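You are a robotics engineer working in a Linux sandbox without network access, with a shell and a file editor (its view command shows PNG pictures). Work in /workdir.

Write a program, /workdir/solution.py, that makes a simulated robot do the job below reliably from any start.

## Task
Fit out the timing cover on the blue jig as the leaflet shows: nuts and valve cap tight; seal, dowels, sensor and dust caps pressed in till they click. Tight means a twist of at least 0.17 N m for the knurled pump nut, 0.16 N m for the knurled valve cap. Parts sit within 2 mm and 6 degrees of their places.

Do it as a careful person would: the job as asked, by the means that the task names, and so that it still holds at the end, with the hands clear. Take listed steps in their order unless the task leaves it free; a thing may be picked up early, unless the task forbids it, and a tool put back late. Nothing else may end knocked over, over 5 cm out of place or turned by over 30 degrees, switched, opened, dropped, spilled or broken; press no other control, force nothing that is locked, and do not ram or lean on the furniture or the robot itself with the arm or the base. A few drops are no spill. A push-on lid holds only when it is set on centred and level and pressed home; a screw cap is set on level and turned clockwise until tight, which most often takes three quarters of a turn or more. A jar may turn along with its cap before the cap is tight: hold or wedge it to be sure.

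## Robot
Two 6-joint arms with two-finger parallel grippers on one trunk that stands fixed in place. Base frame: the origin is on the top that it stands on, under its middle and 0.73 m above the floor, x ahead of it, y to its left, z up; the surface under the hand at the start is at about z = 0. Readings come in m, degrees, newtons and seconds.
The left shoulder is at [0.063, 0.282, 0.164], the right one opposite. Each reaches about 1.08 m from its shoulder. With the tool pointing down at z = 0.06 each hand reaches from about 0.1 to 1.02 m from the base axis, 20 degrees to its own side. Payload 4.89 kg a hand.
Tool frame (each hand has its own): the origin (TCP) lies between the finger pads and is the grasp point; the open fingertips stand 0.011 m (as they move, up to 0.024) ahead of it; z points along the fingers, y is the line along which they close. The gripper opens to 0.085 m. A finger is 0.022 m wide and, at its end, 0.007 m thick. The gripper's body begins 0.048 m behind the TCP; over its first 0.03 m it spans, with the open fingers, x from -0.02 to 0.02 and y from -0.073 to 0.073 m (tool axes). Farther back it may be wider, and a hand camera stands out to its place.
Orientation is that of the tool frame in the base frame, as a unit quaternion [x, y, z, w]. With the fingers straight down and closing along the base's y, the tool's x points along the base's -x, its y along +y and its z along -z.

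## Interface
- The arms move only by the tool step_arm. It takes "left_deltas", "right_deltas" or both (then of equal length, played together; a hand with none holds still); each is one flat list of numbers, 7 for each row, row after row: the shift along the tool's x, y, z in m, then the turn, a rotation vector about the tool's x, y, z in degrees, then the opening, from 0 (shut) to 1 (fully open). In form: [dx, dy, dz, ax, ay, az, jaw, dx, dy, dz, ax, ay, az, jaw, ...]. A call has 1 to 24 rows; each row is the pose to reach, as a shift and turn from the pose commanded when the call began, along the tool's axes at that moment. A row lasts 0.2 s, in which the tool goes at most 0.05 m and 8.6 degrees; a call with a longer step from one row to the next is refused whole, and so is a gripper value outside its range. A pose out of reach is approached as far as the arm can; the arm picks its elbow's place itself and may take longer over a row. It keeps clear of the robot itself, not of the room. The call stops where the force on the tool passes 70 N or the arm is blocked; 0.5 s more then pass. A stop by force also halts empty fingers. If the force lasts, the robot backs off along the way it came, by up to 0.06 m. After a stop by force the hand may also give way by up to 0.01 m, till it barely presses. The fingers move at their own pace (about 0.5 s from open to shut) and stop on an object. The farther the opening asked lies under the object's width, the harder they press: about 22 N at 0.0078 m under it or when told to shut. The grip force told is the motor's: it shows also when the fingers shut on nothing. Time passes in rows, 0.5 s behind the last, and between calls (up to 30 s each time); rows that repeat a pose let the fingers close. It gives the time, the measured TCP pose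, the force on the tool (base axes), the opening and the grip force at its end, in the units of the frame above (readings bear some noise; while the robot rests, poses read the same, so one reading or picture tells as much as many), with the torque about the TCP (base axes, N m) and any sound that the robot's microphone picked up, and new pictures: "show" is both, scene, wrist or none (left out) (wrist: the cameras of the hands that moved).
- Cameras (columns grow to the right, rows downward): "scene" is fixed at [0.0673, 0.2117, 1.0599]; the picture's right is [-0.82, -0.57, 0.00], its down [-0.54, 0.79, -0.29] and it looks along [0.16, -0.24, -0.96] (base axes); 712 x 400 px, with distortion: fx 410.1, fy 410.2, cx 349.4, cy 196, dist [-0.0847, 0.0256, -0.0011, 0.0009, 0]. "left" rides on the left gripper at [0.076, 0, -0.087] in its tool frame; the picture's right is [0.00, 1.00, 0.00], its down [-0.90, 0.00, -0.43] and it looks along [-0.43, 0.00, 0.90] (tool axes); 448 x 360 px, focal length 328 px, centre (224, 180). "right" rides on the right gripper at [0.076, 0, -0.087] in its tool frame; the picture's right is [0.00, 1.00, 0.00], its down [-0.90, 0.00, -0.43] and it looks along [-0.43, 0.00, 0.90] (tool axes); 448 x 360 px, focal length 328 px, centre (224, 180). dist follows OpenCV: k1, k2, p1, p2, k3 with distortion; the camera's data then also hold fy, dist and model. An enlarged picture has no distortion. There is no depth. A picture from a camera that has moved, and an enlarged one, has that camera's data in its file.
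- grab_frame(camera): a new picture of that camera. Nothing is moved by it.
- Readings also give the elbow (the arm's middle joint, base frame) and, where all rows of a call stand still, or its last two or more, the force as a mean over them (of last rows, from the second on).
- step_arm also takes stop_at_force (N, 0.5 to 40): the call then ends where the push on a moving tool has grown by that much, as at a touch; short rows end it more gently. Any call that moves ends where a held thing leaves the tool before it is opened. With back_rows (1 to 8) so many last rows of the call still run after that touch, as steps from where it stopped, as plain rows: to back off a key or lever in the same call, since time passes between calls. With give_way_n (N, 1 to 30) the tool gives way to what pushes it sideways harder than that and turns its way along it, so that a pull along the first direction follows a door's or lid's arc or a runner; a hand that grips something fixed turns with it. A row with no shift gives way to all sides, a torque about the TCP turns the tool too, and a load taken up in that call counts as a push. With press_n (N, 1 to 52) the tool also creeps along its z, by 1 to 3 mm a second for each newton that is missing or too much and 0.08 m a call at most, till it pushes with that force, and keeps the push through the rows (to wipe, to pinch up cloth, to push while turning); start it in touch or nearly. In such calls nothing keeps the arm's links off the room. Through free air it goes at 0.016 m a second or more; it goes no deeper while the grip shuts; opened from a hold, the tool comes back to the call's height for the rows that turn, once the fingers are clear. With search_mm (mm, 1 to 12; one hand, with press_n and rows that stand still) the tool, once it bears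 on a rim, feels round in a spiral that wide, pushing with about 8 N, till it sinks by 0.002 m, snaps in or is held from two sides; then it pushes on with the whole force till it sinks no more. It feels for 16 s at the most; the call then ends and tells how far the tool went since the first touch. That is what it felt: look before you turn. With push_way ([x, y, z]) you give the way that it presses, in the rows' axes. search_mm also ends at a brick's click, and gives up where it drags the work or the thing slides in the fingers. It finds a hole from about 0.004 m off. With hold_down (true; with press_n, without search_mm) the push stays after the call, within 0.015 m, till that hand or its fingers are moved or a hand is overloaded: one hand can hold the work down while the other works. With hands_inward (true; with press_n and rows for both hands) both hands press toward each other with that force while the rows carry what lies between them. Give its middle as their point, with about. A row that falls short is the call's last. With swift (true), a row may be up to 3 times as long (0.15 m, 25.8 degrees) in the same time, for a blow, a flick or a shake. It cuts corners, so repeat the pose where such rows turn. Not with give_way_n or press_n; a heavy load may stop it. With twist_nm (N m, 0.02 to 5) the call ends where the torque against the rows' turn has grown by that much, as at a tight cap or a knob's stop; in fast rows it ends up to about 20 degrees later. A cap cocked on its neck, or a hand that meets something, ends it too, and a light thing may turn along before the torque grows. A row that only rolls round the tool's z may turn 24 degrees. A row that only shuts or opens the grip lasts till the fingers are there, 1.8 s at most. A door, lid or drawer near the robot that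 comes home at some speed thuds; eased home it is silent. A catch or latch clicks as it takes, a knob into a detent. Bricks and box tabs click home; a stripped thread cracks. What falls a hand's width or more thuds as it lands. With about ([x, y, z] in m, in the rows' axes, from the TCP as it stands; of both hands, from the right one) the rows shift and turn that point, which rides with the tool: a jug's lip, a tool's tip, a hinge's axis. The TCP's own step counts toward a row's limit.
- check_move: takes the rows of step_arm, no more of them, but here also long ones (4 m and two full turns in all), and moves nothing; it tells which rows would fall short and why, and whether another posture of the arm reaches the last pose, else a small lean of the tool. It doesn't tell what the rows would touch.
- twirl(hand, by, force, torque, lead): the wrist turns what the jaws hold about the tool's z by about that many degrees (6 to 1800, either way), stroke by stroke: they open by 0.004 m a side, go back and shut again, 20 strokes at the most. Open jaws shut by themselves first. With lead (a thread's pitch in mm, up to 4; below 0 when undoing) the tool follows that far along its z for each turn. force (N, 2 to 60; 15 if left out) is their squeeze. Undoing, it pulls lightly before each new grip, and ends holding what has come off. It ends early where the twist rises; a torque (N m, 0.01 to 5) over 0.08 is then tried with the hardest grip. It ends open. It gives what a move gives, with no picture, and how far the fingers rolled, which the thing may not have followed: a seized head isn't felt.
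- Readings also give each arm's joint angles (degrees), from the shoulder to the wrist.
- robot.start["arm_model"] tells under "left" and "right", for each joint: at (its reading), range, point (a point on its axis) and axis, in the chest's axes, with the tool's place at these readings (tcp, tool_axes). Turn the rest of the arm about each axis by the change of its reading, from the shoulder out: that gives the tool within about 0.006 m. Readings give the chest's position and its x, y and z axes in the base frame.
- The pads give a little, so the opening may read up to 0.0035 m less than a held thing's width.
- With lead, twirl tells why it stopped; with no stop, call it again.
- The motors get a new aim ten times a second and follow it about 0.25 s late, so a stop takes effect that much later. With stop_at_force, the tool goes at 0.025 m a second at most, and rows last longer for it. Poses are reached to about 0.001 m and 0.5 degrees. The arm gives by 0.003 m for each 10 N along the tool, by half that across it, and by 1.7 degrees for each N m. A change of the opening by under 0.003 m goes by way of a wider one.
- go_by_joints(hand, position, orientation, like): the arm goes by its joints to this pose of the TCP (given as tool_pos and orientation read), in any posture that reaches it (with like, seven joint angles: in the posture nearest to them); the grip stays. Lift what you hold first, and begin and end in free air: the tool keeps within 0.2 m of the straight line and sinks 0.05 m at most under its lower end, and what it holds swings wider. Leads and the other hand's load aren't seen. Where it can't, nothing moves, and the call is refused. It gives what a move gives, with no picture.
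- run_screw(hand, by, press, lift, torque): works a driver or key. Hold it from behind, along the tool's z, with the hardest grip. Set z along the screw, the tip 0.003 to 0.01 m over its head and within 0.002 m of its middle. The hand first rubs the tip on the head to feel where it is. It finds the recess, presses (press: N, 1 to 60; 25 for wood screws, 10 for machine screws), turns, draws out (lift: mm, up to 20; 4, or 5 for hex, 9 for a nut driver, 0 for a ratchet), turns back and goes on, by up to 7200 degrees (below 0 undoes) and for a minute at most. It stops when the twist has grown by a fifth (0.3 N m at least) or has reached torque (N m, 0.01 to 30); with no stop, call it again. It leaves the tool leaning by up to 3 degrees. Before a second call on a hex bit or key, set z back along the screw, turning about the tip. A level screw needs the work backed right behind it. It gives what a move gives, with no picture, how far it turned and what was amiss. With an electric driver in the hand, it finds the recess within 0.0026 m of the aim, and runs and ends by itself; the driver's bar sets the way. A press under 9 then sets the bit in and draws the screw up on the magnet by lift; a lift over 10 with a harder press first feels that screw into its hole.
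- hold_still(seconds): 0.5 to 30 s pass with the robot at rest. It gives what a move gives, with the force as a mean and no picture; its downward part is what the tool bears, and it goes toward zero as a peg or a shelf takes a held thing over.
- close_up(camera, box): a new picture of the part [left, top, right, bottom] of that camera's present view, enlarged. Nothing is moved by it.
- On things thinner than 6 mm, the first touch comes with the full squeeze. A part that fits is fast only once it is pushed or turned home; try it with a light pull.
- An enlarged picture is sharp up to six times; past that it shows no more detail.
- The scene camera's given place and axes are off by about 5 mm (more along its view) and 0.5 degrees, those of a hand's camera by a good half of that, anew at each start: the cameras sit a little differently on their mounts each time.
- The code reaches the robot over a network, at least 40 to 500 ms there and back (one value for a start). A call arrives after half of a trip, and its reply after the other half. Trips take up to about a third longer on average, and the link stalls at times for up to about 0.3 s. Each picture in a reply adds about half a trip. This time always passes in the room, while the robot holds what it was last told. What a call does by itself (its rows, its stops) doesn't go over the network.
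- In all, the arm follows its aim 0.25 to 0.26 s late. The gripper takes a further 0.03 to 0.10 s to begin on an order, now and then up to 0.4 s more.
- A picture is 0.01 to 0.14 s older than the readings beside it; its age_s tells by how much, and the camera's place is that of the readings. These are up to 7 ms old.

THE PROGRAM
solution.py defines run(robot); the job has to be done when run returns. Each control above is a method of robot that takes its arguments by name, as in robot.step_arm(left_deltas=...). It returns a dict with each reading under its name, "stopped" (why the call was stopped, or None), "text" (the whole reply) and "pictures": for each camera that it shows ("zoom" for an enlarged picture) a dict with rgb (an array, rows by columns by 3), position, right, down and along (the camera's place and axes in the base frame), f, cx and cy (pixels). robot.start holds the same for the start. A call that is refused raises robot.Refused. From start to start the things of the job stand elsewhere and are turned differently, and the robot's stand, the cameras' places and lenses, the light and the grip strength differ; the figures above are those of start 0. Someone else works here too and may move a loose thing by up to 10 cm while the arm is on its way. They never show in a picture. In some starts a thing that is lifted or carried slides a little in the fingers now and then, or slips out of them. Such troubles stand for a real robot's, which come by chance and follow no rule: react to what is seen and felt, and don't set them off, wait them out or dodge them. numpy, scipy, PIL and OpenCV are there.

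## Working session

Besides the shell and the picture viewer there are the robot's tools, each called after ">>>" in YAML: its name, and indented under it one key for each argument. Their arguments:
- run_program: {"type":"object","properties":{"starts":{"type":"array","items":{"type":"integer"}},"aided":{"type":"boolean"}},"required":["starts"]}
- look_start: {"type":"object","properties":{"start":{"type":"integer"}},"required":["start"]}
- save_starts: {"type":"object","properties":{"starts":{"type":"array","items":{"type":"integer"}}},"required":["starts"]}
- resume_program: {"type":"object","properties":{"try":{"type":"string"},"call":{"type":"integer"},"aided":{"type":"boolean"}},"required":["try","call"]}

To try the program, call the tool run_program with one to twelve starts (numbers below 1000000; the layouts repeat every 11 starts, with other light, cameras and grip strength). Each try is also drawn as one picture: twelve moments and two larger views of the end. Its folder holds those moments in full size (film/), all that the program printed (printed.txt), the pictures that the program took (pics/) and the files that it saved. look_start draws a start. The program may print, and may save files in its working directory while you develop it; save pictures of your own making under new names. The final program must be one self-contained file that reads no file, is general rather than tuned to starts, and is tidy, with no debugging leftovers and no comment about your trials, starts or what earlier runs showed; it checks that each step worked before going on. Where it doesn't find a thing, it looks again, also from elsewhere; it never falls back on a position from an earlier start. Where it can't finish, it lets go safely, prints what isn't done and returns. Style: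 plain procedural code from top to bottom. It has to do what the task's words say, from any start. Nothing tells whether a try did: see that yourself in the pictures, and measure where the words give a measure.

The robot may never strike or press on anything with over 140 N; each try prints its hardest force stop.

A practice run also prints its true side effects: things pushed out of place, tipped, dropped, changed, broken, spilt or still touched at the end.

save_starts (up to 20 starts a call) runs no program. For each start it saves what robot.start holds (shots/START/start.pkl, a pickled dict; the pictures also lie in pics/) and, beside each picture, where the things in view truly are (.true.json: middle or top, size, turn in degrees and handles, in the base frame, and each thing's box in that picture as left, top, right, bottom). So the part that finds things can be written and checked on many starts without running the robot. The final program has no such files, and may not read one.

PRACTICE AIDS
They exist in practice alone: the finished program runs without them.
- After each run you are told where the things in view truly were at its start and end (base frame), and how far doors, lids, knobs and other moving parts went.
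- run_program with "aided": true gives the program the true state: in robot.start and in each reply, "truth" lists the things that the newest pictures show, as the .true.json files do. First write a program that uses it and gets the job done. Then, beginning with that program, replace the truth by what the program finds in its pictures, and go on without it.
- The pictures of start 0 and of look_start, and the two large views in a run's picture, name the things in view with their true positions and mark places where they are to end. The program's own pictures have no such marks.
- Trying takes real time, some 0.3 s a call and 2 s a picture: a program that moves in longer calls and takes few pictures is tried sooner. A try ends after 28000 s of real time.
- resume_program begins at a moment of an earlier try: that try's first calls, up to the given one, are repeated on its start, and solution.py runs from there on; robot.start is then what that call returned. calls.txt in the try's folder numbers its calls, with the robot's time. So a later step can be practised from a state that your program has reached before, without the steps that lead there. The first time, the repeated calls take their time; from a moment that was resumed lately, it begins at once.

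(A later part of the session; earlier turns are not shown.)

```bash
cd /workdir; ls; ls src dev runs | head -150; wc -l src/*.py solution.py
```

```text
build.sh
dev
pics
runs
shots
solution.py
src
start0
dev:
a1.py
a10.py
a11.py
a12.py
a13.py
a14.py
a2.py
a3.py
a4.py
a5.py
a6.py
a7.py
a8.py
a9.py
an.py
an.sh
b1.py
b2.py
b3.py
ba0.py
ba1.npy
ba1.py
ba2.py
cases_009_start24.pkl
cases_009_start28.pkl
cases_009_start30.pkl
cases_012_start33.pkl
cases_012_start38.pkl
cases_012_start41.pkl
cases_013_start34.pkl
cases_013_start35.pkl
cases_013_start36.pkl
cases_013_start37.pkl
cases_013_start39.pkl
cases_013_start40.pkl
cases_013_start42.pkl
cases_013_start43.pkl
cases_013_start52.pkl
collect1.py
collect2.py
collect3.py
e1.py
e2.py
e3.py
e4.py
e5.py
e6.py
ed.py
fake.py
g1.py
g2.py
glimpse_011_start23.pkl
glimpse_011_start24.pkl
glimpse_011_start30.pkl
h1.py
h2.py
h3.py
h4.py
h5.py
h6.py
he17.npy
he9.npy
kin.py
layouts.py
lib.py
lint.py
m1.py
mk7.py
n1.py
n2.py
n3.py
p1.py
p2.py
pic.py
q1.py
r1.py
rec.py
recal.py
s1.py
s2.py
s3.py
show.py
survey_007_start22.pkl
survey_007_start23.pkl
survey_007_start24.pkl
survey_007_start25.pkl
survey_007_start26.pkl
survey_007_start27.pkl
survey_007_start28.pkl
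survey_007_start29.pkl
survey_007_start30.pkl
survey_007_start31.pkl
survey_007_start32.pkl
survey_012_start33.pkl
survey_012_start38.pkl
survey_012_start41.pkl
survey_013_start34.pkl
survey_013_start35.pkl
survey_013_start36.pkl
survey_013_start37.pkl
survey_013_start39.pkl
survey_013_start40.pkl
survey_013_start42.pkl
survey_013_start43.pkl
survey_013_start52.pkl
survey_014_start44.pkl
survey_014_start45.pkl
survey_014_start46.pkl
survey_014_start47.pkl
survey_014_start48.pkl
survey_014_start49.pkl
survey_014_start50.pkl
survey_014_start51.pkl
survey_014_start53.pkl
survey_014_start54.pkl
survey_014_start58.pkl
t1.py
t2.py
t3.py
t4.py
t5.py
t6.py
t7.py
t8.py
tr.sh
trace.py
util.py
v1.py
w1.py
w2.py
w3.py
w4.py
w5.py
w6.py
w7.py
w8.py
w9.py
x1.py
x2.py
x3.py
x4.py
x5.py
x6.py
x7.py

runs:
002_start2
003_start17
003_start9
   384 src/10_head.py
   300 src/20_motion.py
   605 src/30_vision.py
   248 src/40_looking.py
   203 src/50_planning.py
   297 src/55_handling.py
    99 src/60_job.py
  2228 solution.py
  4364 total
```

```bash
cd /workdir; cat dev/x7.py; cat dev/mk7.py; grep -n "def screw_home" -B2 -A110 src/55_handling.py src/60_job.py | head -220
```

```text
import base64,zlib
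def _dev(robot):
    job,(hand,put)=_pk.loads(zlib.decompress(base64.b64decode(b'eJzVW3k81O+3/xRZIlFEkqWypRCyxTxiLCEpQolsw1hHM4NE0mJtWtSIKFQipb2oZB5L2ZNIWUpKJUvWaMX9YHzv73vvb3zU/b3u797PH2acz5nzvN/nOec85/k8M+Hs8bt0kIlrL12ONofo7OdGoTuMvyV7ehCpdBq7D8GdSifQ2Kkkkg8dVSKy0Rb5Bfj6ByvudCWRCYq+AT5UT2cy2TmYTuPdSSa4kvwoVHKAK5V+kk6bM6FJp3H6uU2qnKSbIRF0g1ku9Cj6Frqc2SwzdjP2SDpxLm2OGzXYnzD+odnumvSY6Mn7bLRZOnQLCwvTMfSa+GOGUOkuMQbh+4+krMEd7IXSX67rD+qVwLfL6tgquVaC4d4sa7xtI9A2OK0wLp+bzKOD6oFRVauoId8F4K79svP1UdUw+sAbd29dBah0qyrdes1ssFBN6MvYWC90FxIo43XIBci0Vx+gozCI7ERuIu84IyLf3/ksQhEKygmKUrRL4LOFXy9EoUjzhlQ29V3lBBkLvFqeHawBx3r3nx+X+5x9JYnqgTAhoBBSIQgyPmsAn+ufQP9qM/6vUYtgR2DhmO5iBD4+WjwyjvBgr3eKSvDLGSEMoLG7E3yokxM3HVh+J06iQFgv/NYwfLP1ZgkMMdmM/wqDwGopiS8+No2g06uSIxSVeyt5D6uE9QK8z74n12+6gYnbe6vhLL47243XBsMzdIejKW22oEaHje8FCva5AmHxO7t/hTvfH3OU3xddAvPm2sZzhPdC3Q6vOAkJT9CRe52tnVYDpuT+Qm66RdElwFpoeR4HJwHUtbTynMz6BJj6kCmHiSmj2r0owu4CreWmITN15xw3UoALS39ymHFMoNWXnIUg3cLbrrVZOeHwd9LjueXKdQtaO7a2NoozzpYKOD/GPdMdeEzqcEjnYZzJ445UklJkWDL1YHnBqCXOCeey/OZj3v1380WFl+h9OcyJ+zE0z2dFbFH+Qy2xCP9rAowpe25MvSPnY1v5Th7FbZGY/5F7xxzce8kvu59JDuhuP3MhOtz2dn4ic1wJpj1rpt65vuv1hcsjcV2mbfM2Ohkx2goc173r+ZI/zMT3lTnulL1Opp65TsjdPrVjuP1cXxWXxH3NP83k8YCJz5Y57pS9WKYev/VW81qjCByrKf+bE8W+tdoUyR7GNQsfvKOSZ47b/QAnUv9kBe7yxuvse4dXMPYZypc80/LDFds9M7BUPsR4xdQz7DzoGoHbhVNbyZnzs8eVUSp1zDM10YMxvD5ql5qgNM4xixwd52rJCGLam9Ib5HxWjM84gdsfhE9Jjz+IU7RTiY8UM8GJ/Ezkc/Kq1r3KHHfK3pSem4tSgCUlBgc3sWXPk7Zk3Pu5VBq5s/gvfF+Y465m2mMw9XQONLN7/TiJa3idUy98YMtfPKbwhTPHnbI3pbflc8jZ2PfRuMmo5PAiefpRKSzDMmIihZRvQoOW9z6FAGe1KfNR0H34XTdRtBph01suByXKwWw9PcCmWS/6HQTFlBdZky9CljPEtBeFbzcVsR2G8u/URA/+qIHb+5edWvnzJ9hPF+Z6UfEVeGwuWnJ94Xcw5JzLtitxB2SmUJCnG5U4idUYJGRGFsmEnyWyG4OTMsKF+RcXoDXLh+TshkUm6fT41QhUJ6425utPGCJ4zfjtnkNg8pU+9T8mmck8b4WTdvuZr/f/sndPPKJr872UKbtT9YBIcCa7oUsmjc3LOWgSsxkywYb60CvsezPKhkjwYbIZX2TZ/Zx9CXQalz+6NEr6BYyvsf4kCoE+Xe27/mGz/rBAD3SlH6ZeaqsHhHKGDtHlSB4SHlxr/5kfujPlTD1g7t7yXrZ0b94kpzQdHf/kMA7/+LwyD4pHm1L4OmZNg1u28QvviT0/s9pHZLcYnxqCH+U/yczxJQX4UafFvqk1vfNAsBssu81R+qy/G5rEq+9MMm2GcW9X8A3ib4NQpyOrXo/1Ar+j7JfJ1mR4R7yj0Qr6AoaHQnb/GStw/+nqNhHDAChRHJNkg36uP/50Xnl/NxA3PbVvp8ldOBPstDkUV2cf1MecNI7xd85ktNEgLvx7q0EU/u+NhgFXfLfv9sHOXkCPRLVo7B5kQvA/ocsWMWlObXpzMQa8CLVWH/Fu0kf66vSZbh33pt90LjyweO2P5s1bwJ13/aDlYzfk6ihc/W13MywU5hjm+X4bPA2LOdGJuhDUhTT6HTKH2aH2CkQFMrh68OUmWXMSlDLDcVf07YLzxpRO/UA/J01c0Vz2sRusGo226BqZmQuJAcQg4h4DLvmSrUDgA9MfxH3/3BWRKNHw0WJ9RK9WP9y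7ZpJoAI2T5O5OIUzVKbTNnCYb+yx0v23Wh4ifZV+cljZAGoxczg4vh8+B85xL3qZwj+WdxOvuRuBEHU1ptFxrMrtZW6O6VisvXQORr/rA7QQASDTXSQGcDhx9GVUl0rIFcvbxrpXnkoGyoh0JD/MlAYY1u5AM9gsGEJGs8U/SXAcQ4lYBg1FhSOLZY1ElaQItdet2za5YC0TbsySpx/txGNautpxO6l0PkVqkyT8NDxARE3qMrygsphvGX3q7ATJuzpdY+VwNBOZKeITOJ2Ax7Uv24v+BWis7WgfeagEkTY1bPFIIGvy80nB0nQpwFAvcdtFQHWSn367xzvrFwLCWhi9TYMhB5LiQ2CEeQ4BwpR9dFC4K04wvyWufMISRcbaWb5MN4bKfb9cvkrTBwqZ2lfFFTRUiciFfQgtQpnax2kZnVoB6jhaF48st4TbFHq+GQAdwWWrJ9/vzhTBnIWBdkRE6pz7BEak+RgC5rCzL56QCNeYKp23Q2wEvGIhsrjPSh6JFDVWOCzZhYXtVL+U6Sxkir8Xx6edRa6uE1QO4FeHjTfdvXOhXgdFFxKsH7hnCs+uPFUYMWWFZQyTPQZubDOQ9VZ3rmQ5AFuVdslioARfUzVEAi81gq0Hoz/4fesD3CRdp8Ig1hrVwrxhzJXFFiODNAN4ctVajLu6uvRY2v8oIU5q/Ba5TXyot3ywF7O/LSqRE6mP57ZBbqqiXAkTEAsqiX+gBxCmQ075GBB621hxYeWcNXHnLxr3DTBXUuT75sEoXj2VNpMa/uRC1ZrJovf51VXQlKdu2ZaSOobeUu3ifjznsOxrqI+yyE2RHdURu4jbA8lvFPo9lODTrDRByx2kUm5oE3wpjAE/JHq/tHrKDyxPWPhGttAGl9k9q0ivUsbCpcOYU7MFDJDc9jz7fDPWbjNv1/SLQHK8SlZqmB9v1BIfYTS3AKc2FH/iJ7FjWHkkVJytrQqSPlMDTg0bvoSC10Eg1uD+IL+Ae32yg8O7HadlcXbDxyVx9l1g7LKbKoxKzrDUgUlURkhC/ESC0rHZPfiVYpH2EIGFuDAMYFTI9GgbgybLZP0R9nbGsNRxNYnhpQb30q4PkBRsAUqUSl1avAiUgEle5Wwte1h14k62oDUdGTqXaSuMwozcss3wzWkOEUv081DcBxGdnzhdeJWhk4bvCRR8Pk20swiuK8NC5m0PwlCEe01rXr3NhMhB5FLGaqITOac+81ow12tBRUSkWMTKCVlLUFt4YG+CjvqqzZYk2lrVojbwQ22UQCadRe9aB8YoUuOgZF2jiz+2y6JGHO8RfLhtQ44LVrsPclrctsOaUn38R4fEqNLN+JDXw6gIkHfQZXROCoktJH18cdIH2kLsgx9EcJko8OavjuAULm+VdOZ1BHTSzWom8Bw0AEr6ogPdMAWNVSr2VUqUT5Lv84GKwiz6gOG7jUi1Tx7Lmv1FdoVgXIq3cgk9mGwOkSKTloq0M5EueW/W9ZyMMWJEnQSc4gNNDpuuCQzZg1t67xt971CBifVeLMobmgkROko62Diwk5HuIf9KDSbcyNw5+M4e4hQKH9qhqYFnTaxPHXRaHyKtIrgo3tFoOW71XTdCEkYfuqxJMNsLN0bK336fhIO6u2Rn2OktMppddO+LQzLLLoDZG4AAyRqMSKpXhSXpF6InR9cDouNzX7TesgXU5+6+Dc2dhWaMBgwOn0EpunWNg9AiNN4nPgVp31WHsmhftr89th0PrEh4+KJSBq5XfuqwuXY8VIauOVbrM1YKI5Y1DR06gKyB/waJXperwfHzYG48mKRj+K/lt/U1eeGCFb0MOaQ0Wthq9NQ2ZOIiskFlwkB/Nep3bjn3ty+Ac7rb7YwkeMPc5Z8xdVQsobPBEpv+0Apa1j6Fscc/R+uaIXyrVao72ITglkTFp+HTp0IjOBncoO+p1pceEHS5fS9AfmWWJxVRQ+lSlGbo6v4q9UnUcndPjSQEO2mwgJNws3bNcCzBeunZkbN4MThYpHN8kshML2z07mdJiNBcuRd5/J6KJdlxutPal3AC5cejAhvPq0PCDFkm1wBEAne7iofOYudDQlLk9XQ9tVHl7NJeh0Us/x3HNXABeqllj6z+mCd/U6h5uwJsA+WE2r94waSym/rv8PFPRzuGhzd2Xtqi12o/PNlHkoVqSk+HR9K2w5HiqhE6gNBSzy1oa1m2MmVmfHm5D1wEE6W7ono/mqUVhQsKoLDxgnJHTzuYIj5s09ANDM9Ac91VfnIzZh+x+dsoiGq1v3aZrzlmic5o0tyjIUAO+F7mksTrIHj69XXiB0WEK0vMHO1ddEMSydmWPUw7JGCLR8VRa83qAmAxXV+aJQX3f4uzB6u1wXXhn+hV/Z2Bzqt7F0AgzF0J1M2fbqEAkW3pJ6yw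0s3gK7E/6KEOOM1oD+gu2w738gFg/Xx6S8Ut0HGowrUkjQ5+S0VXGJOPwWnd0Ft7lvug6oggTfVYpcvWpQ2ufJL69s0zA0fLKVgXy4ESnSiCyT79rsHuT41KEImx1WG8phGZtw7ygpZqSgLJxh4vK8vXw1SDdPs3WEhjXtssICulheY/dxCK/Fc2IZWz3eUuNIKL3q/C6Vh+OYHov2/USAJ1PnKS32G0AVZp7awr4MatcQXaAVDTaS5/IwB97pw2Re+Ev3UdUgaWdcUNFkir80HFutkqjBswwfiaRnyWC5b2aD4vOQDGAqDruM7qHZsb7pQ8tLkhBo/lzcWEX1eHix4stB8oNgH1zMNsYDnN/JLKg+e4w2sVtz2vqpKJrziW3E1ovtcFK7bMB+CtWMPWd7KywVBzkhokXuAPmYlnDC8vsmD3eC+5PeZO2GF2rY6IZl5oYB6oOFSc3uENEvSak7bE1WKLkGGl82xDLmneaQN8vtH94f27Athplmi4UZlchBcoHb/VFt1nBck19a/yYAsgL8cfz22DOgpOUYFnFUoBUu2frrAJoZiy2UJ2rDWxiqs2+WtrD5h55tbp573AipOwBoQwZrFlgjx/NJ6tDJPTXqtD9aDdHXqDWgqiDbStkv+9dagnZL7tmOtjLwAepw8ppafZY2L5Fukdr8kPEM/PqpjK0rqvL9j/RVwMpW9w3zf+5BXatG/j57bsxPIEbISlsMseyJiepFNi4AiKCb9bOckB76l/itWdSAdiVqvfaP0ILpmt3sg0n7gB9Er6K5R2YEVLW7aBYqoKuzZ3kWRR0rR5u0N8zrIX2Mp8DJVKt4J0+3fIt9npA8BtSn7BrHeaKn/Hjm+NqiBx8rynlbgIR8wMeWx3Wg0B1znrbcENo9vDux+VvzeFnysmEHZStWLOwUoIx5onux2nekm3RKNMa0onb9vOA9DxSy9oiQ7jl+tLgfHlBuH6JLj4/F9Nvod+tk4dVoF7shz1pT9H6FL5h7+Ki57iLI4Xuhv5boU9JYJlwuixcWrC8PDZRBwtbQUup/t4FEDm7N3HZUhTbbpWmTk0l8HRto97zthXw1blz/kcf7QD9AoKVN+W3Y0Yvm/aKI2jWl1y7I5qJRsgr5dIqhjzc7mB8yu7qVqheHrNOiTjI0PyoXLC6bzVmv9p4bY22JLr3ONybcM0MItdLtR/HqYKSj3L7Ra0cYNbWPq3EFgAVlJN/XReSw6xvWT5CaSMM5Gh9tuk31G+4nd7CjZLgJf35tcVrbKHZbM75B46LAr2o0vvH6o0w61uj3fOPqN92vhuxFkf9FtjzYftXZfB6Lf6g72Vb2GrbbTmEWIGhnkxTvV+YnXnNrTvkai4Qvmdl0dZetJL/iho0iBIDn++zdQv6ljE0qpc5Lw6xAptP5lfJGNlgYTOpktEzkYfhMjdHQofWQqTfo+qyogZou5hyJTrfHOIt7lXadNkDJwkT9541OCxrYU8f+zlpQCc3viH6a3RdcJejnbyhCvirfXkXim0Ey+cHNPtsWg+sN4i4BdEwe8K0WI+TH9lh2q75lxOC0Fl48dr4kYkaEJB9vex+7WYo1t/2wmHuBrCGHJopx+uIOac2JfhstJf+1S9hc9YUIpEOGVRfTaCQXzfrQoE+XKfL/Ua4XBnGsSfIcI9iVvK0MuXaIrS34W30tbNCawgFv+xEpjJIkB/w8ju8Fuy9+iIo86w1OOzfRYjRw3zSZXdjRIgLtYYcrCErohGS7XRxdNU6QCwZuFugvQzySM9NIF7bDOJBjK9sCGbt1YtvjtPlRPuuEpW4AbSWlNTUan/TBL6D2/o5c6ygZnVrjHCVE3ipIxj2sssIc5f6seATXhIiKRqhHBfQVcZMctnGBGXwYUn38lTd9VDA96Hpm5+SUG1Yp3rDU4sJa4QA2hxXUiCBjH1YGxoY/3NsrBd0yWodffJUErpHJkus3imL67qIP9Ky9QWwkJmQg71MPaP2TR/iBJVxm42zjZ7W5ULhuzyUdU6yjJFytUtKgsqMqee8twSOhuqHuzNm9Dx42sPaypVfOkfRkWcPlBjzXLSE3wfuj0pvUGUcy13S9AFF2NI/IQelTD3lOr6rD3yXMHR3E7jzynPhd1n7d59NVXHgQGZW1rYluKmRixI6GkIbt88IYQCNw4XkTJ78QsN0YGk6zXXjborOut8WcVL7r9MQvhVzBgvT6qfk8AhTb+p+prfY+crkchanJ30Ypyr/xZ3T4CvcmZXtjY4bCUfUQu2j/3pc/yzp2La+hHoQMSkHRUy9qfsBpSljcg7NLB7v/x4+wvjRh6f/RGzOmQ4s80MYZwq/DQIKprzZlaExs6MqotnkWcXtkIEblt5JzLObOf6eVFci3QyhsVM9fagTb1xJFCp9UnnKBFO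ZQnCmUujRaFL6kMaP59AYGufuMv4NgCCCD53oNp0XysI3X3g70gtsdueRDm5IAAk+0lzbfxozqih1K29WvgXUSTmsYOpxbJ2llJGlyeAeSfGf97UQKL4krPl+0xg3uJJPSw9q4cYmrl4wd1C0O3PzO9xMvDB+6EUiE5j0ypSWnjWSGJj0RcAkFe5AZ59AgqSrsz8GHbMc8YEP6PBXkjtUa72oYIhaJqu4Kpbh0W+sLyD9BtTnT8jhZ6beY5dtEe8eujE+Kg6cd9Qqge2bHquFSMfi9MMvh3jqE3AbmXQy86NWR1yIntGkelFnI8gklwENdUpWVM/fuHC5BVCoM6DifmL71W3o0A/7G4l9FTHgwgpO48Nda3BFC/pKb324CG4MTMihKlNvjsXWG1zDoThCfFLCNdUcwB5vddB7pRyjdNWDk3zfQxmVTCpyfc77Optez6gy/QOV4dqjeWtfdv+NCq8r2dnPW5JC8KOQyBh0CL4XRoM+9YKKB00fCl1vQ6KfisZ1EM0oEXa/kpP4CAzfm5CDYaae/16pEZ777gxx4U9b98vdgp8s23mQM9E4Fyf5enyqI86NSefOXg2hq48vzyjQ/oFO+KavHgIfO/6Rjteh8bvTkuhaJ/aFHx1UZLH9gjddR2FPsMvTtZmHGJq2wWI1C+vA2M/t43KgrjOpt/w2F9fw1UAGX7xTeRnbc0AIPcXjX3sIp8tBzkqfF4gLZJIQsIqRjtnd97tzsvxGNtXD/+8kfDFJiL1uPnnnWy/wyKDkiCddBBqDOZ1jHwJxoavDfAKzi8HdnAk5fNQ0qXeFuM/58HAirmCVj6V0920gry0la3SZzKhYPLrvuuJpBmlkkkSJsPm5lguVv0vik3WhsLrwp78H1mS+U/zJnn4eGIEVXOnyqW6oF8R8Fuxp3J8F6EjSogSbc7iB41XXkoXqgDqn0Lgcjjyd1JPfzTVA2U7FuW+5g7v24jXU3NKcek75HOOAUa3WL50QhurPSToeEXt3ZOUc/d2UD7b3rsth7/1HOkTX6Rl8rTOIfdHeCwzV1WzzL96GhuWpNtzN+oz8MwJ4K65nYP6kHLxn6o0MyRjeCiQz2l1q05Ni38LcB7SC9mUWuHni3sFkbTLuMzOqwhbltnznKf/t1DhOfVnn3P3PJsTfk0Il+WFMSMBS4uZ36FIhQqneW2KYAGCEqy1Xz26GnUDlvY7ClyAsakIOP4hN6h2/4lQQkBbLIG7YGXE+qAm2jpmL0nKCcOJRHU8022Nxckw6MQvLl/rd+O0JmZ9nbd0o+/F3JoRV25qz0rFB066RZdva0rlfQyC4mmXbOuxvm/34waWZMzAGfZOyAAKNw92TSiW4/ef6Pneq+jpjLfKsmlz8iy+N0zW5PI/OTNvkHvnV+KhYMu1P+ExS4HElOnv6SXoEeLoR/pCDRRXl9ktr1hy+XT/uiKxLYcnB8GpyU2vHxT/nMHfi+1E+nn4ErCWQVVhVOtf2r7RhvRviP58+PLSIdVj5mdyuPXX69P+UAplExVzF/89S4Jmg4O7j7Ofxp5F0Om5nl74d60iyXByu2yVQzTKSnjqLzPdSyPiz7ObyRUurszfB76/89nqJuZIT5bL8P6EIT+9/lL3Vi/LXVmb++0jccNyLKTnwYOpN3a+J670t+CmX5X7Luu1i8qMZ5jWz7Xjzx2DnnCM/4j7CGuyduuZz9DspLMHKpsXceDvDBGaCbf9jsKYGg24jZ1iDnfdJ0YJHqpol2Mnvas4szplge/8/gf36bwP71L2+fabZN7MugBXSqNzTYgapjSyRvsrUQHhDWSN1lK/kL51hF/A/Q2po03ev/tpzlkjVQ0tykyrL/4VIvYr/OAAM3+2mVxyqYgm2WGJxXQQDsgQ7R01AXSf/xO+AvfZvA/v42Jqg1VKpvwM2+N8GlkKM+xwKfqvCYu9CWYF1T7X0KOx8xRKs1YK9tubhBSzBGnqS+iLK0/93wJZftODlusy6aNld2n1vSOAkywevfwD22B+DPfya9/Sd4NcswQb29tgXrrjF0rObm5aEOqv8VhhgP1FhBVarwT++tot1kX1+8vPDjRmPWYLd16gbbHfpfwms37eeTYoCNSzBRn9tMnx+oORfCRa7KwgTQ3j3F3cBU8cas6O1byA5oH57fqonOL0lWfmmXD3Yq1Nx89jGV6BbxUMx5fQn4Jt4fW543Gv4aNRImJ7RCjlOJIrlijwBwr6cVQsZjeB9laKZnnM30COV4V7XHPjdbbhmBGeKsfiHqZ8njP+Ak05kQztfbh9nChXdxaKtL0ptktg//a4+SkpkCvwUyCkwE4N9nfaj8jt37pod/wwgH++kft5XDmgaXGavKjKZJzCcZIJ7AGVie03jRDtxqifJj+6lh1oMcGD+hsSLwob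aZ5v+VKFTO7F2x8Fe2MFRLITDlUxtkBgLS3dPPDqYkndN6k1tkBinrmlOPDrAe9nVNCWtwp1vcFKSPaMwtUGCEVFL5qsH352R12lziBPHc/8OnGecOjlid+TN7PRDl/XBpPqDYuvZlwrBDYeRVS/23IFtmv1NG/nY9PDsS+SDvGbrDVvIb/0p9R3Il4hlyD45P3EwSeMk+RP8Jp4YTobctyK3y07pkyHnRZjYcb1tisf3vZKisY8fm9C9alAhjd2NTPKnG0+Bo3FQqGSSN4FudiqAEElX/A9Z0IQp')))
    job['robot']=robot; _JOB['job']=job; print('start',_fmt(job['felt'][hand]),robot.start[hand+'_tool_pos'])
    global play
    real,out=play,[]
    def play(job,hand,poses,*a,**k):
        r=real(job,hand,poses,*a,**k)
        yaw=[x['yaw'] for x in r.get('truth') or [] if distance(x['centre'][:2],put['seat'][:2,3])<.004 and 'knurled' in x['name']] or [np.nan]
        if len(poses)==1 or k: out.append(f"{'S' if r['stopped'] else '-' if k else ''}{r[hand+'_torque'][2]:.2f}@{yaw[0]:.0f}{r.get('heard','')}".replace('0.','.'))
        return r
    robot.grab_frame(camera=hand)
    print(screw_home(job,hand,put),*out); out.clear()
    for way,n in ((2,32),(-2,50)):
        for k in range(n): play(job,hand,[about(put['seat'][:3,3],turn(Z,way))@job['tool'][hand]])
        print('THEN',way,*out); out.clear()
    let_go(job,hand,put['opening'])
"""mk7.py RUN k : harness resuming at the k-th screw_home -> x7.py"""
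from lib import *
import base64,zlib
e=[e for e in events(sys.argv[1]) if e[0]=='screw_home'][int(sys.argv[2])]
open('x7.py','w').write(f'''
import base64,zlib
def _dev(robot):
    job,(hand,put)=_pk.loads(zlib.decompress(base64.b64decode({base64.b64encode(zlib.compress(pickle.dumps((e[3],e[4]))))!r})))
    job['robot']=robot; _JOB['job']=job; print('start',_fmt(job['felt'][hand]),robot.start[hand+'_tool_pos'])
    global play
    real,out=play,[]
    def play(job,hand,poses,*a,**k):
        r=real(job,hand,poses,*a,**k)
        yaw=[x['yaw'] for x in r.get('truth') or [] if distance(x['centre'][:2],put['seat'][:2,3])<.004 and 'knurled' in x['name']] or [np.nan]
        if len(poses)==1 or k: out.append(f"{{'S' if r['stopped'] else '-' if k else ''}}{{r[hand+'_torque'][2]:.2f}}@{{yaw[0]:.0f}}{{r.get('heard','')}}".replace('0.','.'))
        return r
    robot.grab_frame(camera=hand)
    print(screw_home(job,hand,put),*out); out.clear()
    for way,n in {sys.argv[3]}:
        for k in range(n): play(job,hand,[about(put['seat'][:3,3],turn(Z,way))@job['tool'][hand]])
        print('THEN',way,*out); out.clear()
    let_go(job,hand,put['opening'])
'''); print('call',e[1]-1)
src/55_handling.py-203-
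src/55_handling.py-204-
src/55_handling.py:205:def screw_home(job, hand, put):
src/55_handling.py-206-    """Turns a part clockwise on its thread, stroke by stroke, and nips it up; False if it does not get tight."""
src/55_handling.py-207-    start, pace = shift((job["felt"][hand] - put["tool"])[2, 3] * Z) @ put["tool"], 7.5
src/55_handling.py-208-    for _ in range(3600 // put["stroke"]):
src/55_handling.py-209-        if not has_hold(job, hand):
src/55_handling.py-210-            break
src/55_handling.py-211-        stroke = [shift(-LEAD * angle / 360 * Z) @ about(put["seat"][:3, 3], turn(Z, -angle)) @ start
src/55_handling.py-212-                  for angle in np.arange(pace, put["stroke"] + 1, pace)]
src/55_handling.py-213-        stopped = play(job, hand, stroke, twist_nm=max(TIGHT - job["load"][hand][5], 0.06))["stopped"]
src/55_handling.py-214-        done = angle_between(start[:3, 1], job["tool"][hand][:3, 1])
src/55_handling.py-215-        start = shift(max(-LEAD * done / 360, (put["tool"] - start)[2, 3]) * Z) @ start
src/55_handling.py-216-        job["jaw"][hand] = put["opening"]
src/55_handling.py-217-        play(job, hand, [job["tool"][hand]] * 2 + stroke[:int(done / pace)][::-1] + [start] * 2)
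src/55_handling.py-218-        if shut(job, hand, start) and "torque" in (stopped or "") and nip_up(job, hand, put) > TIGHT:
src/55_handling.py-219-            return True
src/55_handling.py-220-    return False
src/55_handling.py-221-
src/55_handling.py-222-
src/55_handling.py-223-def has_clicked(job):
src/55_handling.py-224-    return [sound for sound in job["heard"] if sound in ("snap", "pop")][-1:] == ["snap"]
src/55_handling.py-225-
src/55_handling.py-226-
src/55_handling.py-227-def feel_top(job, hand, name, puts):
src/55_handling.py-228-    """Touches a part in its seat with the fingertips and presses it home if need be; gives how high it then stands."""
src/55_handling.py-229-    part, shape, options = PARTS[name], shape_of(name), []
src/55_handling.py-230-    opening, pressed = part["probe"] * MM, part["fix"] == "press"
src/55_handling.py-231-    for put in puts:
src/55_handling.py-232-        tool = shift(moved(put["seat"], shape["height"] * Z) - put["tool"][:3, 3]) @ put["tool"]
src/55_handling.py-233-        x, y, z = moved(inverse(tool) @ put["seat"], shape["surface"]).T
src/55_handling.py-234-        under = (abs(x) < FINGER[0][0]) & (abs(y) > opening / 2) & (abs(y) < opening / 2 + FINGER[0][1])
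src/55_handling.py-235-        tool = tool @ shift((z[under].min() - tips_ahead(opening)) * Z)
src/55_handling.py-236-        options.append(dict(put, tool=tool, hover=shift((part["travel"] + 6) * MM * Z) @ tool, opening=opening))
src/55_handling.py-237-    stance = approach(job, handiest(options, job["joints"][hand]))
src/55_handling.py-238-    if not stance:
src/55_handling.py-239-        withdraw(job, hand, 0.01 * Z)
src/55_handling.py-240-        return math.inf
src/55_handling.py-241-    creep(job, hand, shift((3 if pressed else -4) * MM * Z) @ stance["tool"], 8 * MM, 3)
src/55_handling.py-242-    for force in (25, 35, 45) if pressed else (10,):
src/55_handling.py-243-        excess = (job["felt"][hand] - stance["tool"])[2, 3]
src/55_handling.py-244-        _say("top", excess * 1000)
src/55_handling.py-245-        if (excess > SLACK or pressed and not has_clicked(job)) and -3 * MM < excess < (9 if pressed else 4) * MM:
src/55_handling.py-246-            push_down(job, hand, force)
src/55_handling.py-247-            play(job, hand, straight(job["tool"][hand], shift((force / 2 + 3) * MM * Z) @ job["felt"][hand], 4 * MM))
src/55_handling.py-248-            creep(job, hand, shift(-4 * MM * Z) @ stance["tool"], 8 * MM, 3)
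src/55_handling.py-249-    excess = (job["felt"][hand] - stance["tool"])[2, 3]
src/55_handling.py-250-    withdraw(job, hand, 0.01 * Z)
src/55_handling.py-251-    return excess
src/55_handling.py-252-
src/55_handling.py-253-
src/55_handling.py-254-def make_fast(job, hand, name, put, puts):
src/55_handling.py-255-    """Screws or presses home the part in its seat, lets go and feels whether it is in; False if not, or not fast."""
src/55_handling.py-256-    fix = PARTS[name]["fix"]
src/55_handling.py-257-    for tries_left in (2, 1, 0):
src/55_handling.py-258-        tight = fix != "screw" or screw_home(job, hand, put)
src/55_handling.py-259-        let_go(job, hand, put["opening"])
src/55_handling.py-260-        excess = feel_top(job, hand, name, puts)
src/55_handling.py-261-        if abs(excess) < 2 * MM and tight and (fix != "press" or has_clicked(job)):
src/55_handling.py-262-            return True
src/55_handling.py-263-        on_thread = fix == "screw" and -2 * MM < excess < (PARTS[name]["proud"] + 2) * MM
src/55_handling.py-264-        put = approach(job, puts) if on_thread and tries_left else None
src/55_handling.py-265-        if not put:
src/55_handling.py-266-            break
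src/55_handling.py-267-        if not creep(job, hand, shift(excess * Z) @ put["tool"]):
src/55_handling.py-268-            shut(job, hand, job["tool"][hand])
src/55_handling.py-269-    return False
src/55_handling.py-270-
src/55_handling.py-271-
src/55_handling.py-272-def install(job, plan, fussy):
src/55_handling.py-273-    """Carries the held part to its seat, makes it fast and checks it; False if it is not in and fast after that.
src/55_handling.py-274-
src/55_handling.py-275-    While fussy, it does not set in a part that has slid in the fingers. One that has slipped out right over its seat
src/55_handling.py-276-    may have gone in all the same.
src/55_handling.py-277-    """
src/55_handling.py-278-    hand, name = plan["hand"], job["held"][plan["hand"]]["name"]
src/55_handling.py-279-    put, job["heard"] = approach(job, plan["puts"]), []
src/55_handling.py-280-    part = dict(name=name, pose=plan["puts"][0]["seat"], score=1.0)
src/55_handling.py-281-    if not has_hold(job, hand):
src/55_handling.py-282-        if distance((job["tool"][hand] @ job["held"][hand]["pose"])[:2, 3], part["pose"][:2, 3]) > 5 * MM:
src/55_handling.py-283-            return False
src/55_handling.py-284-    elif not put or not check_hold(job, hand) and fussy:
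src/55_handling.py-285-        return False
src/55_handling.py-286-    elif not set_in(job, hand, put):
src/55_handling.py-287-        withdraw(job, hand, PARTS[name]["travel"] * MM * Z)
src/55_handling.py-288-        check_hold(job, hand)
src/55_handling.py-289-        return False
src/55_handling.py-290-    job["loose"].append(part)
src/55_handling.py-291-    chart(job)
src/55_handling.py-292-    if not make_fast(job, hand, name, put or plan["puts"][0], plan["puts"]):
src/55_handling.py-293-        return False
src/55_handling.py-294-    job["fitted"].append(part)
src/55_handling.py-295-    job["loose"] = [other for other in job["loose"] if other["name"] in still_needed(job) and not overlap(part, other)]
src/55_handling.py-296-    chart(job)
src/55_handling.py-297-    return True
```

>>> resume_program:
  try: "019_start401"
  call: 337
  aided: true

```text
start 401: the program ran to its end; ended at 843 s after 145 calls; force stops 0; side effects: none; picture: runs/020_start401/film.png
truly, at the start (base frame, m): pump liner middle [0.47, -0.29, 0.021], turned 96.0 degrees; pump rotor middle [0.331, -0.53, 0.028], turned 180.0 degrees; pump flange middle [0.184, -0.515, 0.02], turned -174.0 degrees; chain guide middle [0.186, 0.009, 0.019], turned -104.0 degrees; valve piston middle [0.371, -0.413, 0.036], turned 83.0 degrees; valve spring middle [0.298, -0.466, 0.029], turned -26.0 degrees; crank seal middle [0.388, 0.33, 0.015], turned 4.0 degrees; crank sensor middle [0.161, -0.071, 0.022], turned 46.0 degrees; knurled valve cap middle [0.487, -0.174, 0.025], turned -174.0 degrees; blued dowel middle [0.556, 0.14, 0.013], turned -163.0 degrees; blued dowel middle [0.154, 0.078, 0.013], turned -153.0 degrees; dust cap middle [0.298, 0.313, 0.011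], turned -111.0 degrees; dust cap middle [0.043, 0.087, 0.011], turned -166.0 degrees; knurled pump nut middle [0.266, -0.548, 0.013], turned -59.0 degrees; knurled pump nut middle [0.497, -0.505, 0.013], turned 43.0 degrees; leaflet middle [0.637, -0.11, 0.133], turned -90.0 degrees
truly, at the end (base frame, m): pump rotor middle [0.349, -0.235, 0.047], turned -130.0 degrees; pump flange middle [0.358, -0.23, 0.052], turned -90.0 degrees; chain guide middle [0.349, -0.03, 0.05], turned -90.0 degrees; valve spring middle [0.298, -0.466, 0.029], turned -26.0 degrees; crank seal middle [0.349, -0.093, 0.046], turned -56.0 degrees; crank sensor middle [0.161, -0.071, 0.022], turned 46.0 degrees; knurled valve cap middle [0.487, -0.174, 0.025], turned -174.0 degrees; blued dowel middle [0.556, 0.14, 0.013], turned -163.0 degrees; blued dowel middle [0.154, 0.078, 0.013], turned -153.0 degrees; dust cap middle [0.298, 0.313, 0.011], turned -111.0 degrees; dust cap middle [0.043, 0.087, 0.011], turned -166.0 degrees; knurled pump nut middle [0.266, -0.548, 0.013], turned -59.0 degrees; knurled pump nut middle [0.396, -0.238, 0.061], turned -55.0 degrees; parts board middle [0.337, -0.428, 0.008], turned -89.0 degrees; leaflet middle [0.637, -0.11, 0.133], turned -90.0 degrees; parts board middle [0.338, 0.2, 0.008], turned -90.0 degrees
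start [395.9, -238.2, 91.2, 179.6] [0.396, -0.2384, 0.0915]
True -.00@-73 --.03@137 -.02@-13 --.03@-162 -.04@48 --.01@-103 -.01@108 --.02@-43 -.02@167 --.01@17 --.01@-133 -.05@77 -.02@-73 -.00@137 -.01@-13 S-.15@-28 .15@-28 .04@-28 .05@-28 .06@-28 .00@-28 -.07@-28 .14@-28 .21@-29 .22@-31 .23@-33 .23@-34 .30@-36 .42@-38
THEN 2 -.23@-37 -.30@-35 -.17@-33 -.21@-31 -.16@-29 -.15@-27 -.15@-25 -.12@-23 -.01@-21 -.08@-19 -.06@-17 -.05@-15 -.05@-13 -.08@-11 -.05@-9 -.02@-7 -.03@-5 -.01@-3 .03@-1 -.01@1 -.01@3 .02@5 -.03@7 -.01@9 -.04@11 -.01@13 .01@15 .02@17 -.05@19 -.01@21 -.07@23 -.04@25
THEN -2 .01@23 .02@21 .04@19 .01@17 -.01@15 .03@13 -.02@11 .03@9 .02@7 .02@5 -.01@3 -.02@1 -.01@-1 .03@-3 .01@-4 .04@-6 .05@-8 .03@-10 .06@-13 .02@-14 .05@-17 .06@-18 .07@-20 .11@-22 .17@-24 .14@-26 .19@-28 .19@-30 .16@-32 .28@-34 .20@-35 .31@-37 .41@-39 .43@-41 .28@-43 .51@-44 .54@-46 .55@-48 .59@-49 .66@-51 .69@-52 .52@-53 .57@-53 .41@-54 .55@-54 .55@-54 .52@-54 .50@-55 .47@-55 .39@-55
l"][hand][:3, 2])
    ~~~~~~~~^^^^^^^^^^^^^^^^^^^^^^^^^^^^^^^^^^^^^^^^^^^^^^
  File "solution.py", line 1777, in withdraw
    paths.append(straight(tool, clear, 4 * MM) + straight(clear, over(job, hand, clear, way)))
                                                                 ~~~~^^^^^^^^^^^^^^^^^^^^^^^
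  File "solution.py", line 1749, in over
    return shift(next(rises, 0.15) * way) @ tool
                 ~~~~^^^^^^^^^^^^^
  File "solution.py", line 1748, in <genexpr>
    rises = (rise for rise in np.arange(5, 150, 4) * MM if gap_under(job["airspace"], points + rise * way) > MM)
                                                                     ~~~^^^^^^^^^^^^
KeyError: 'airspace'
```

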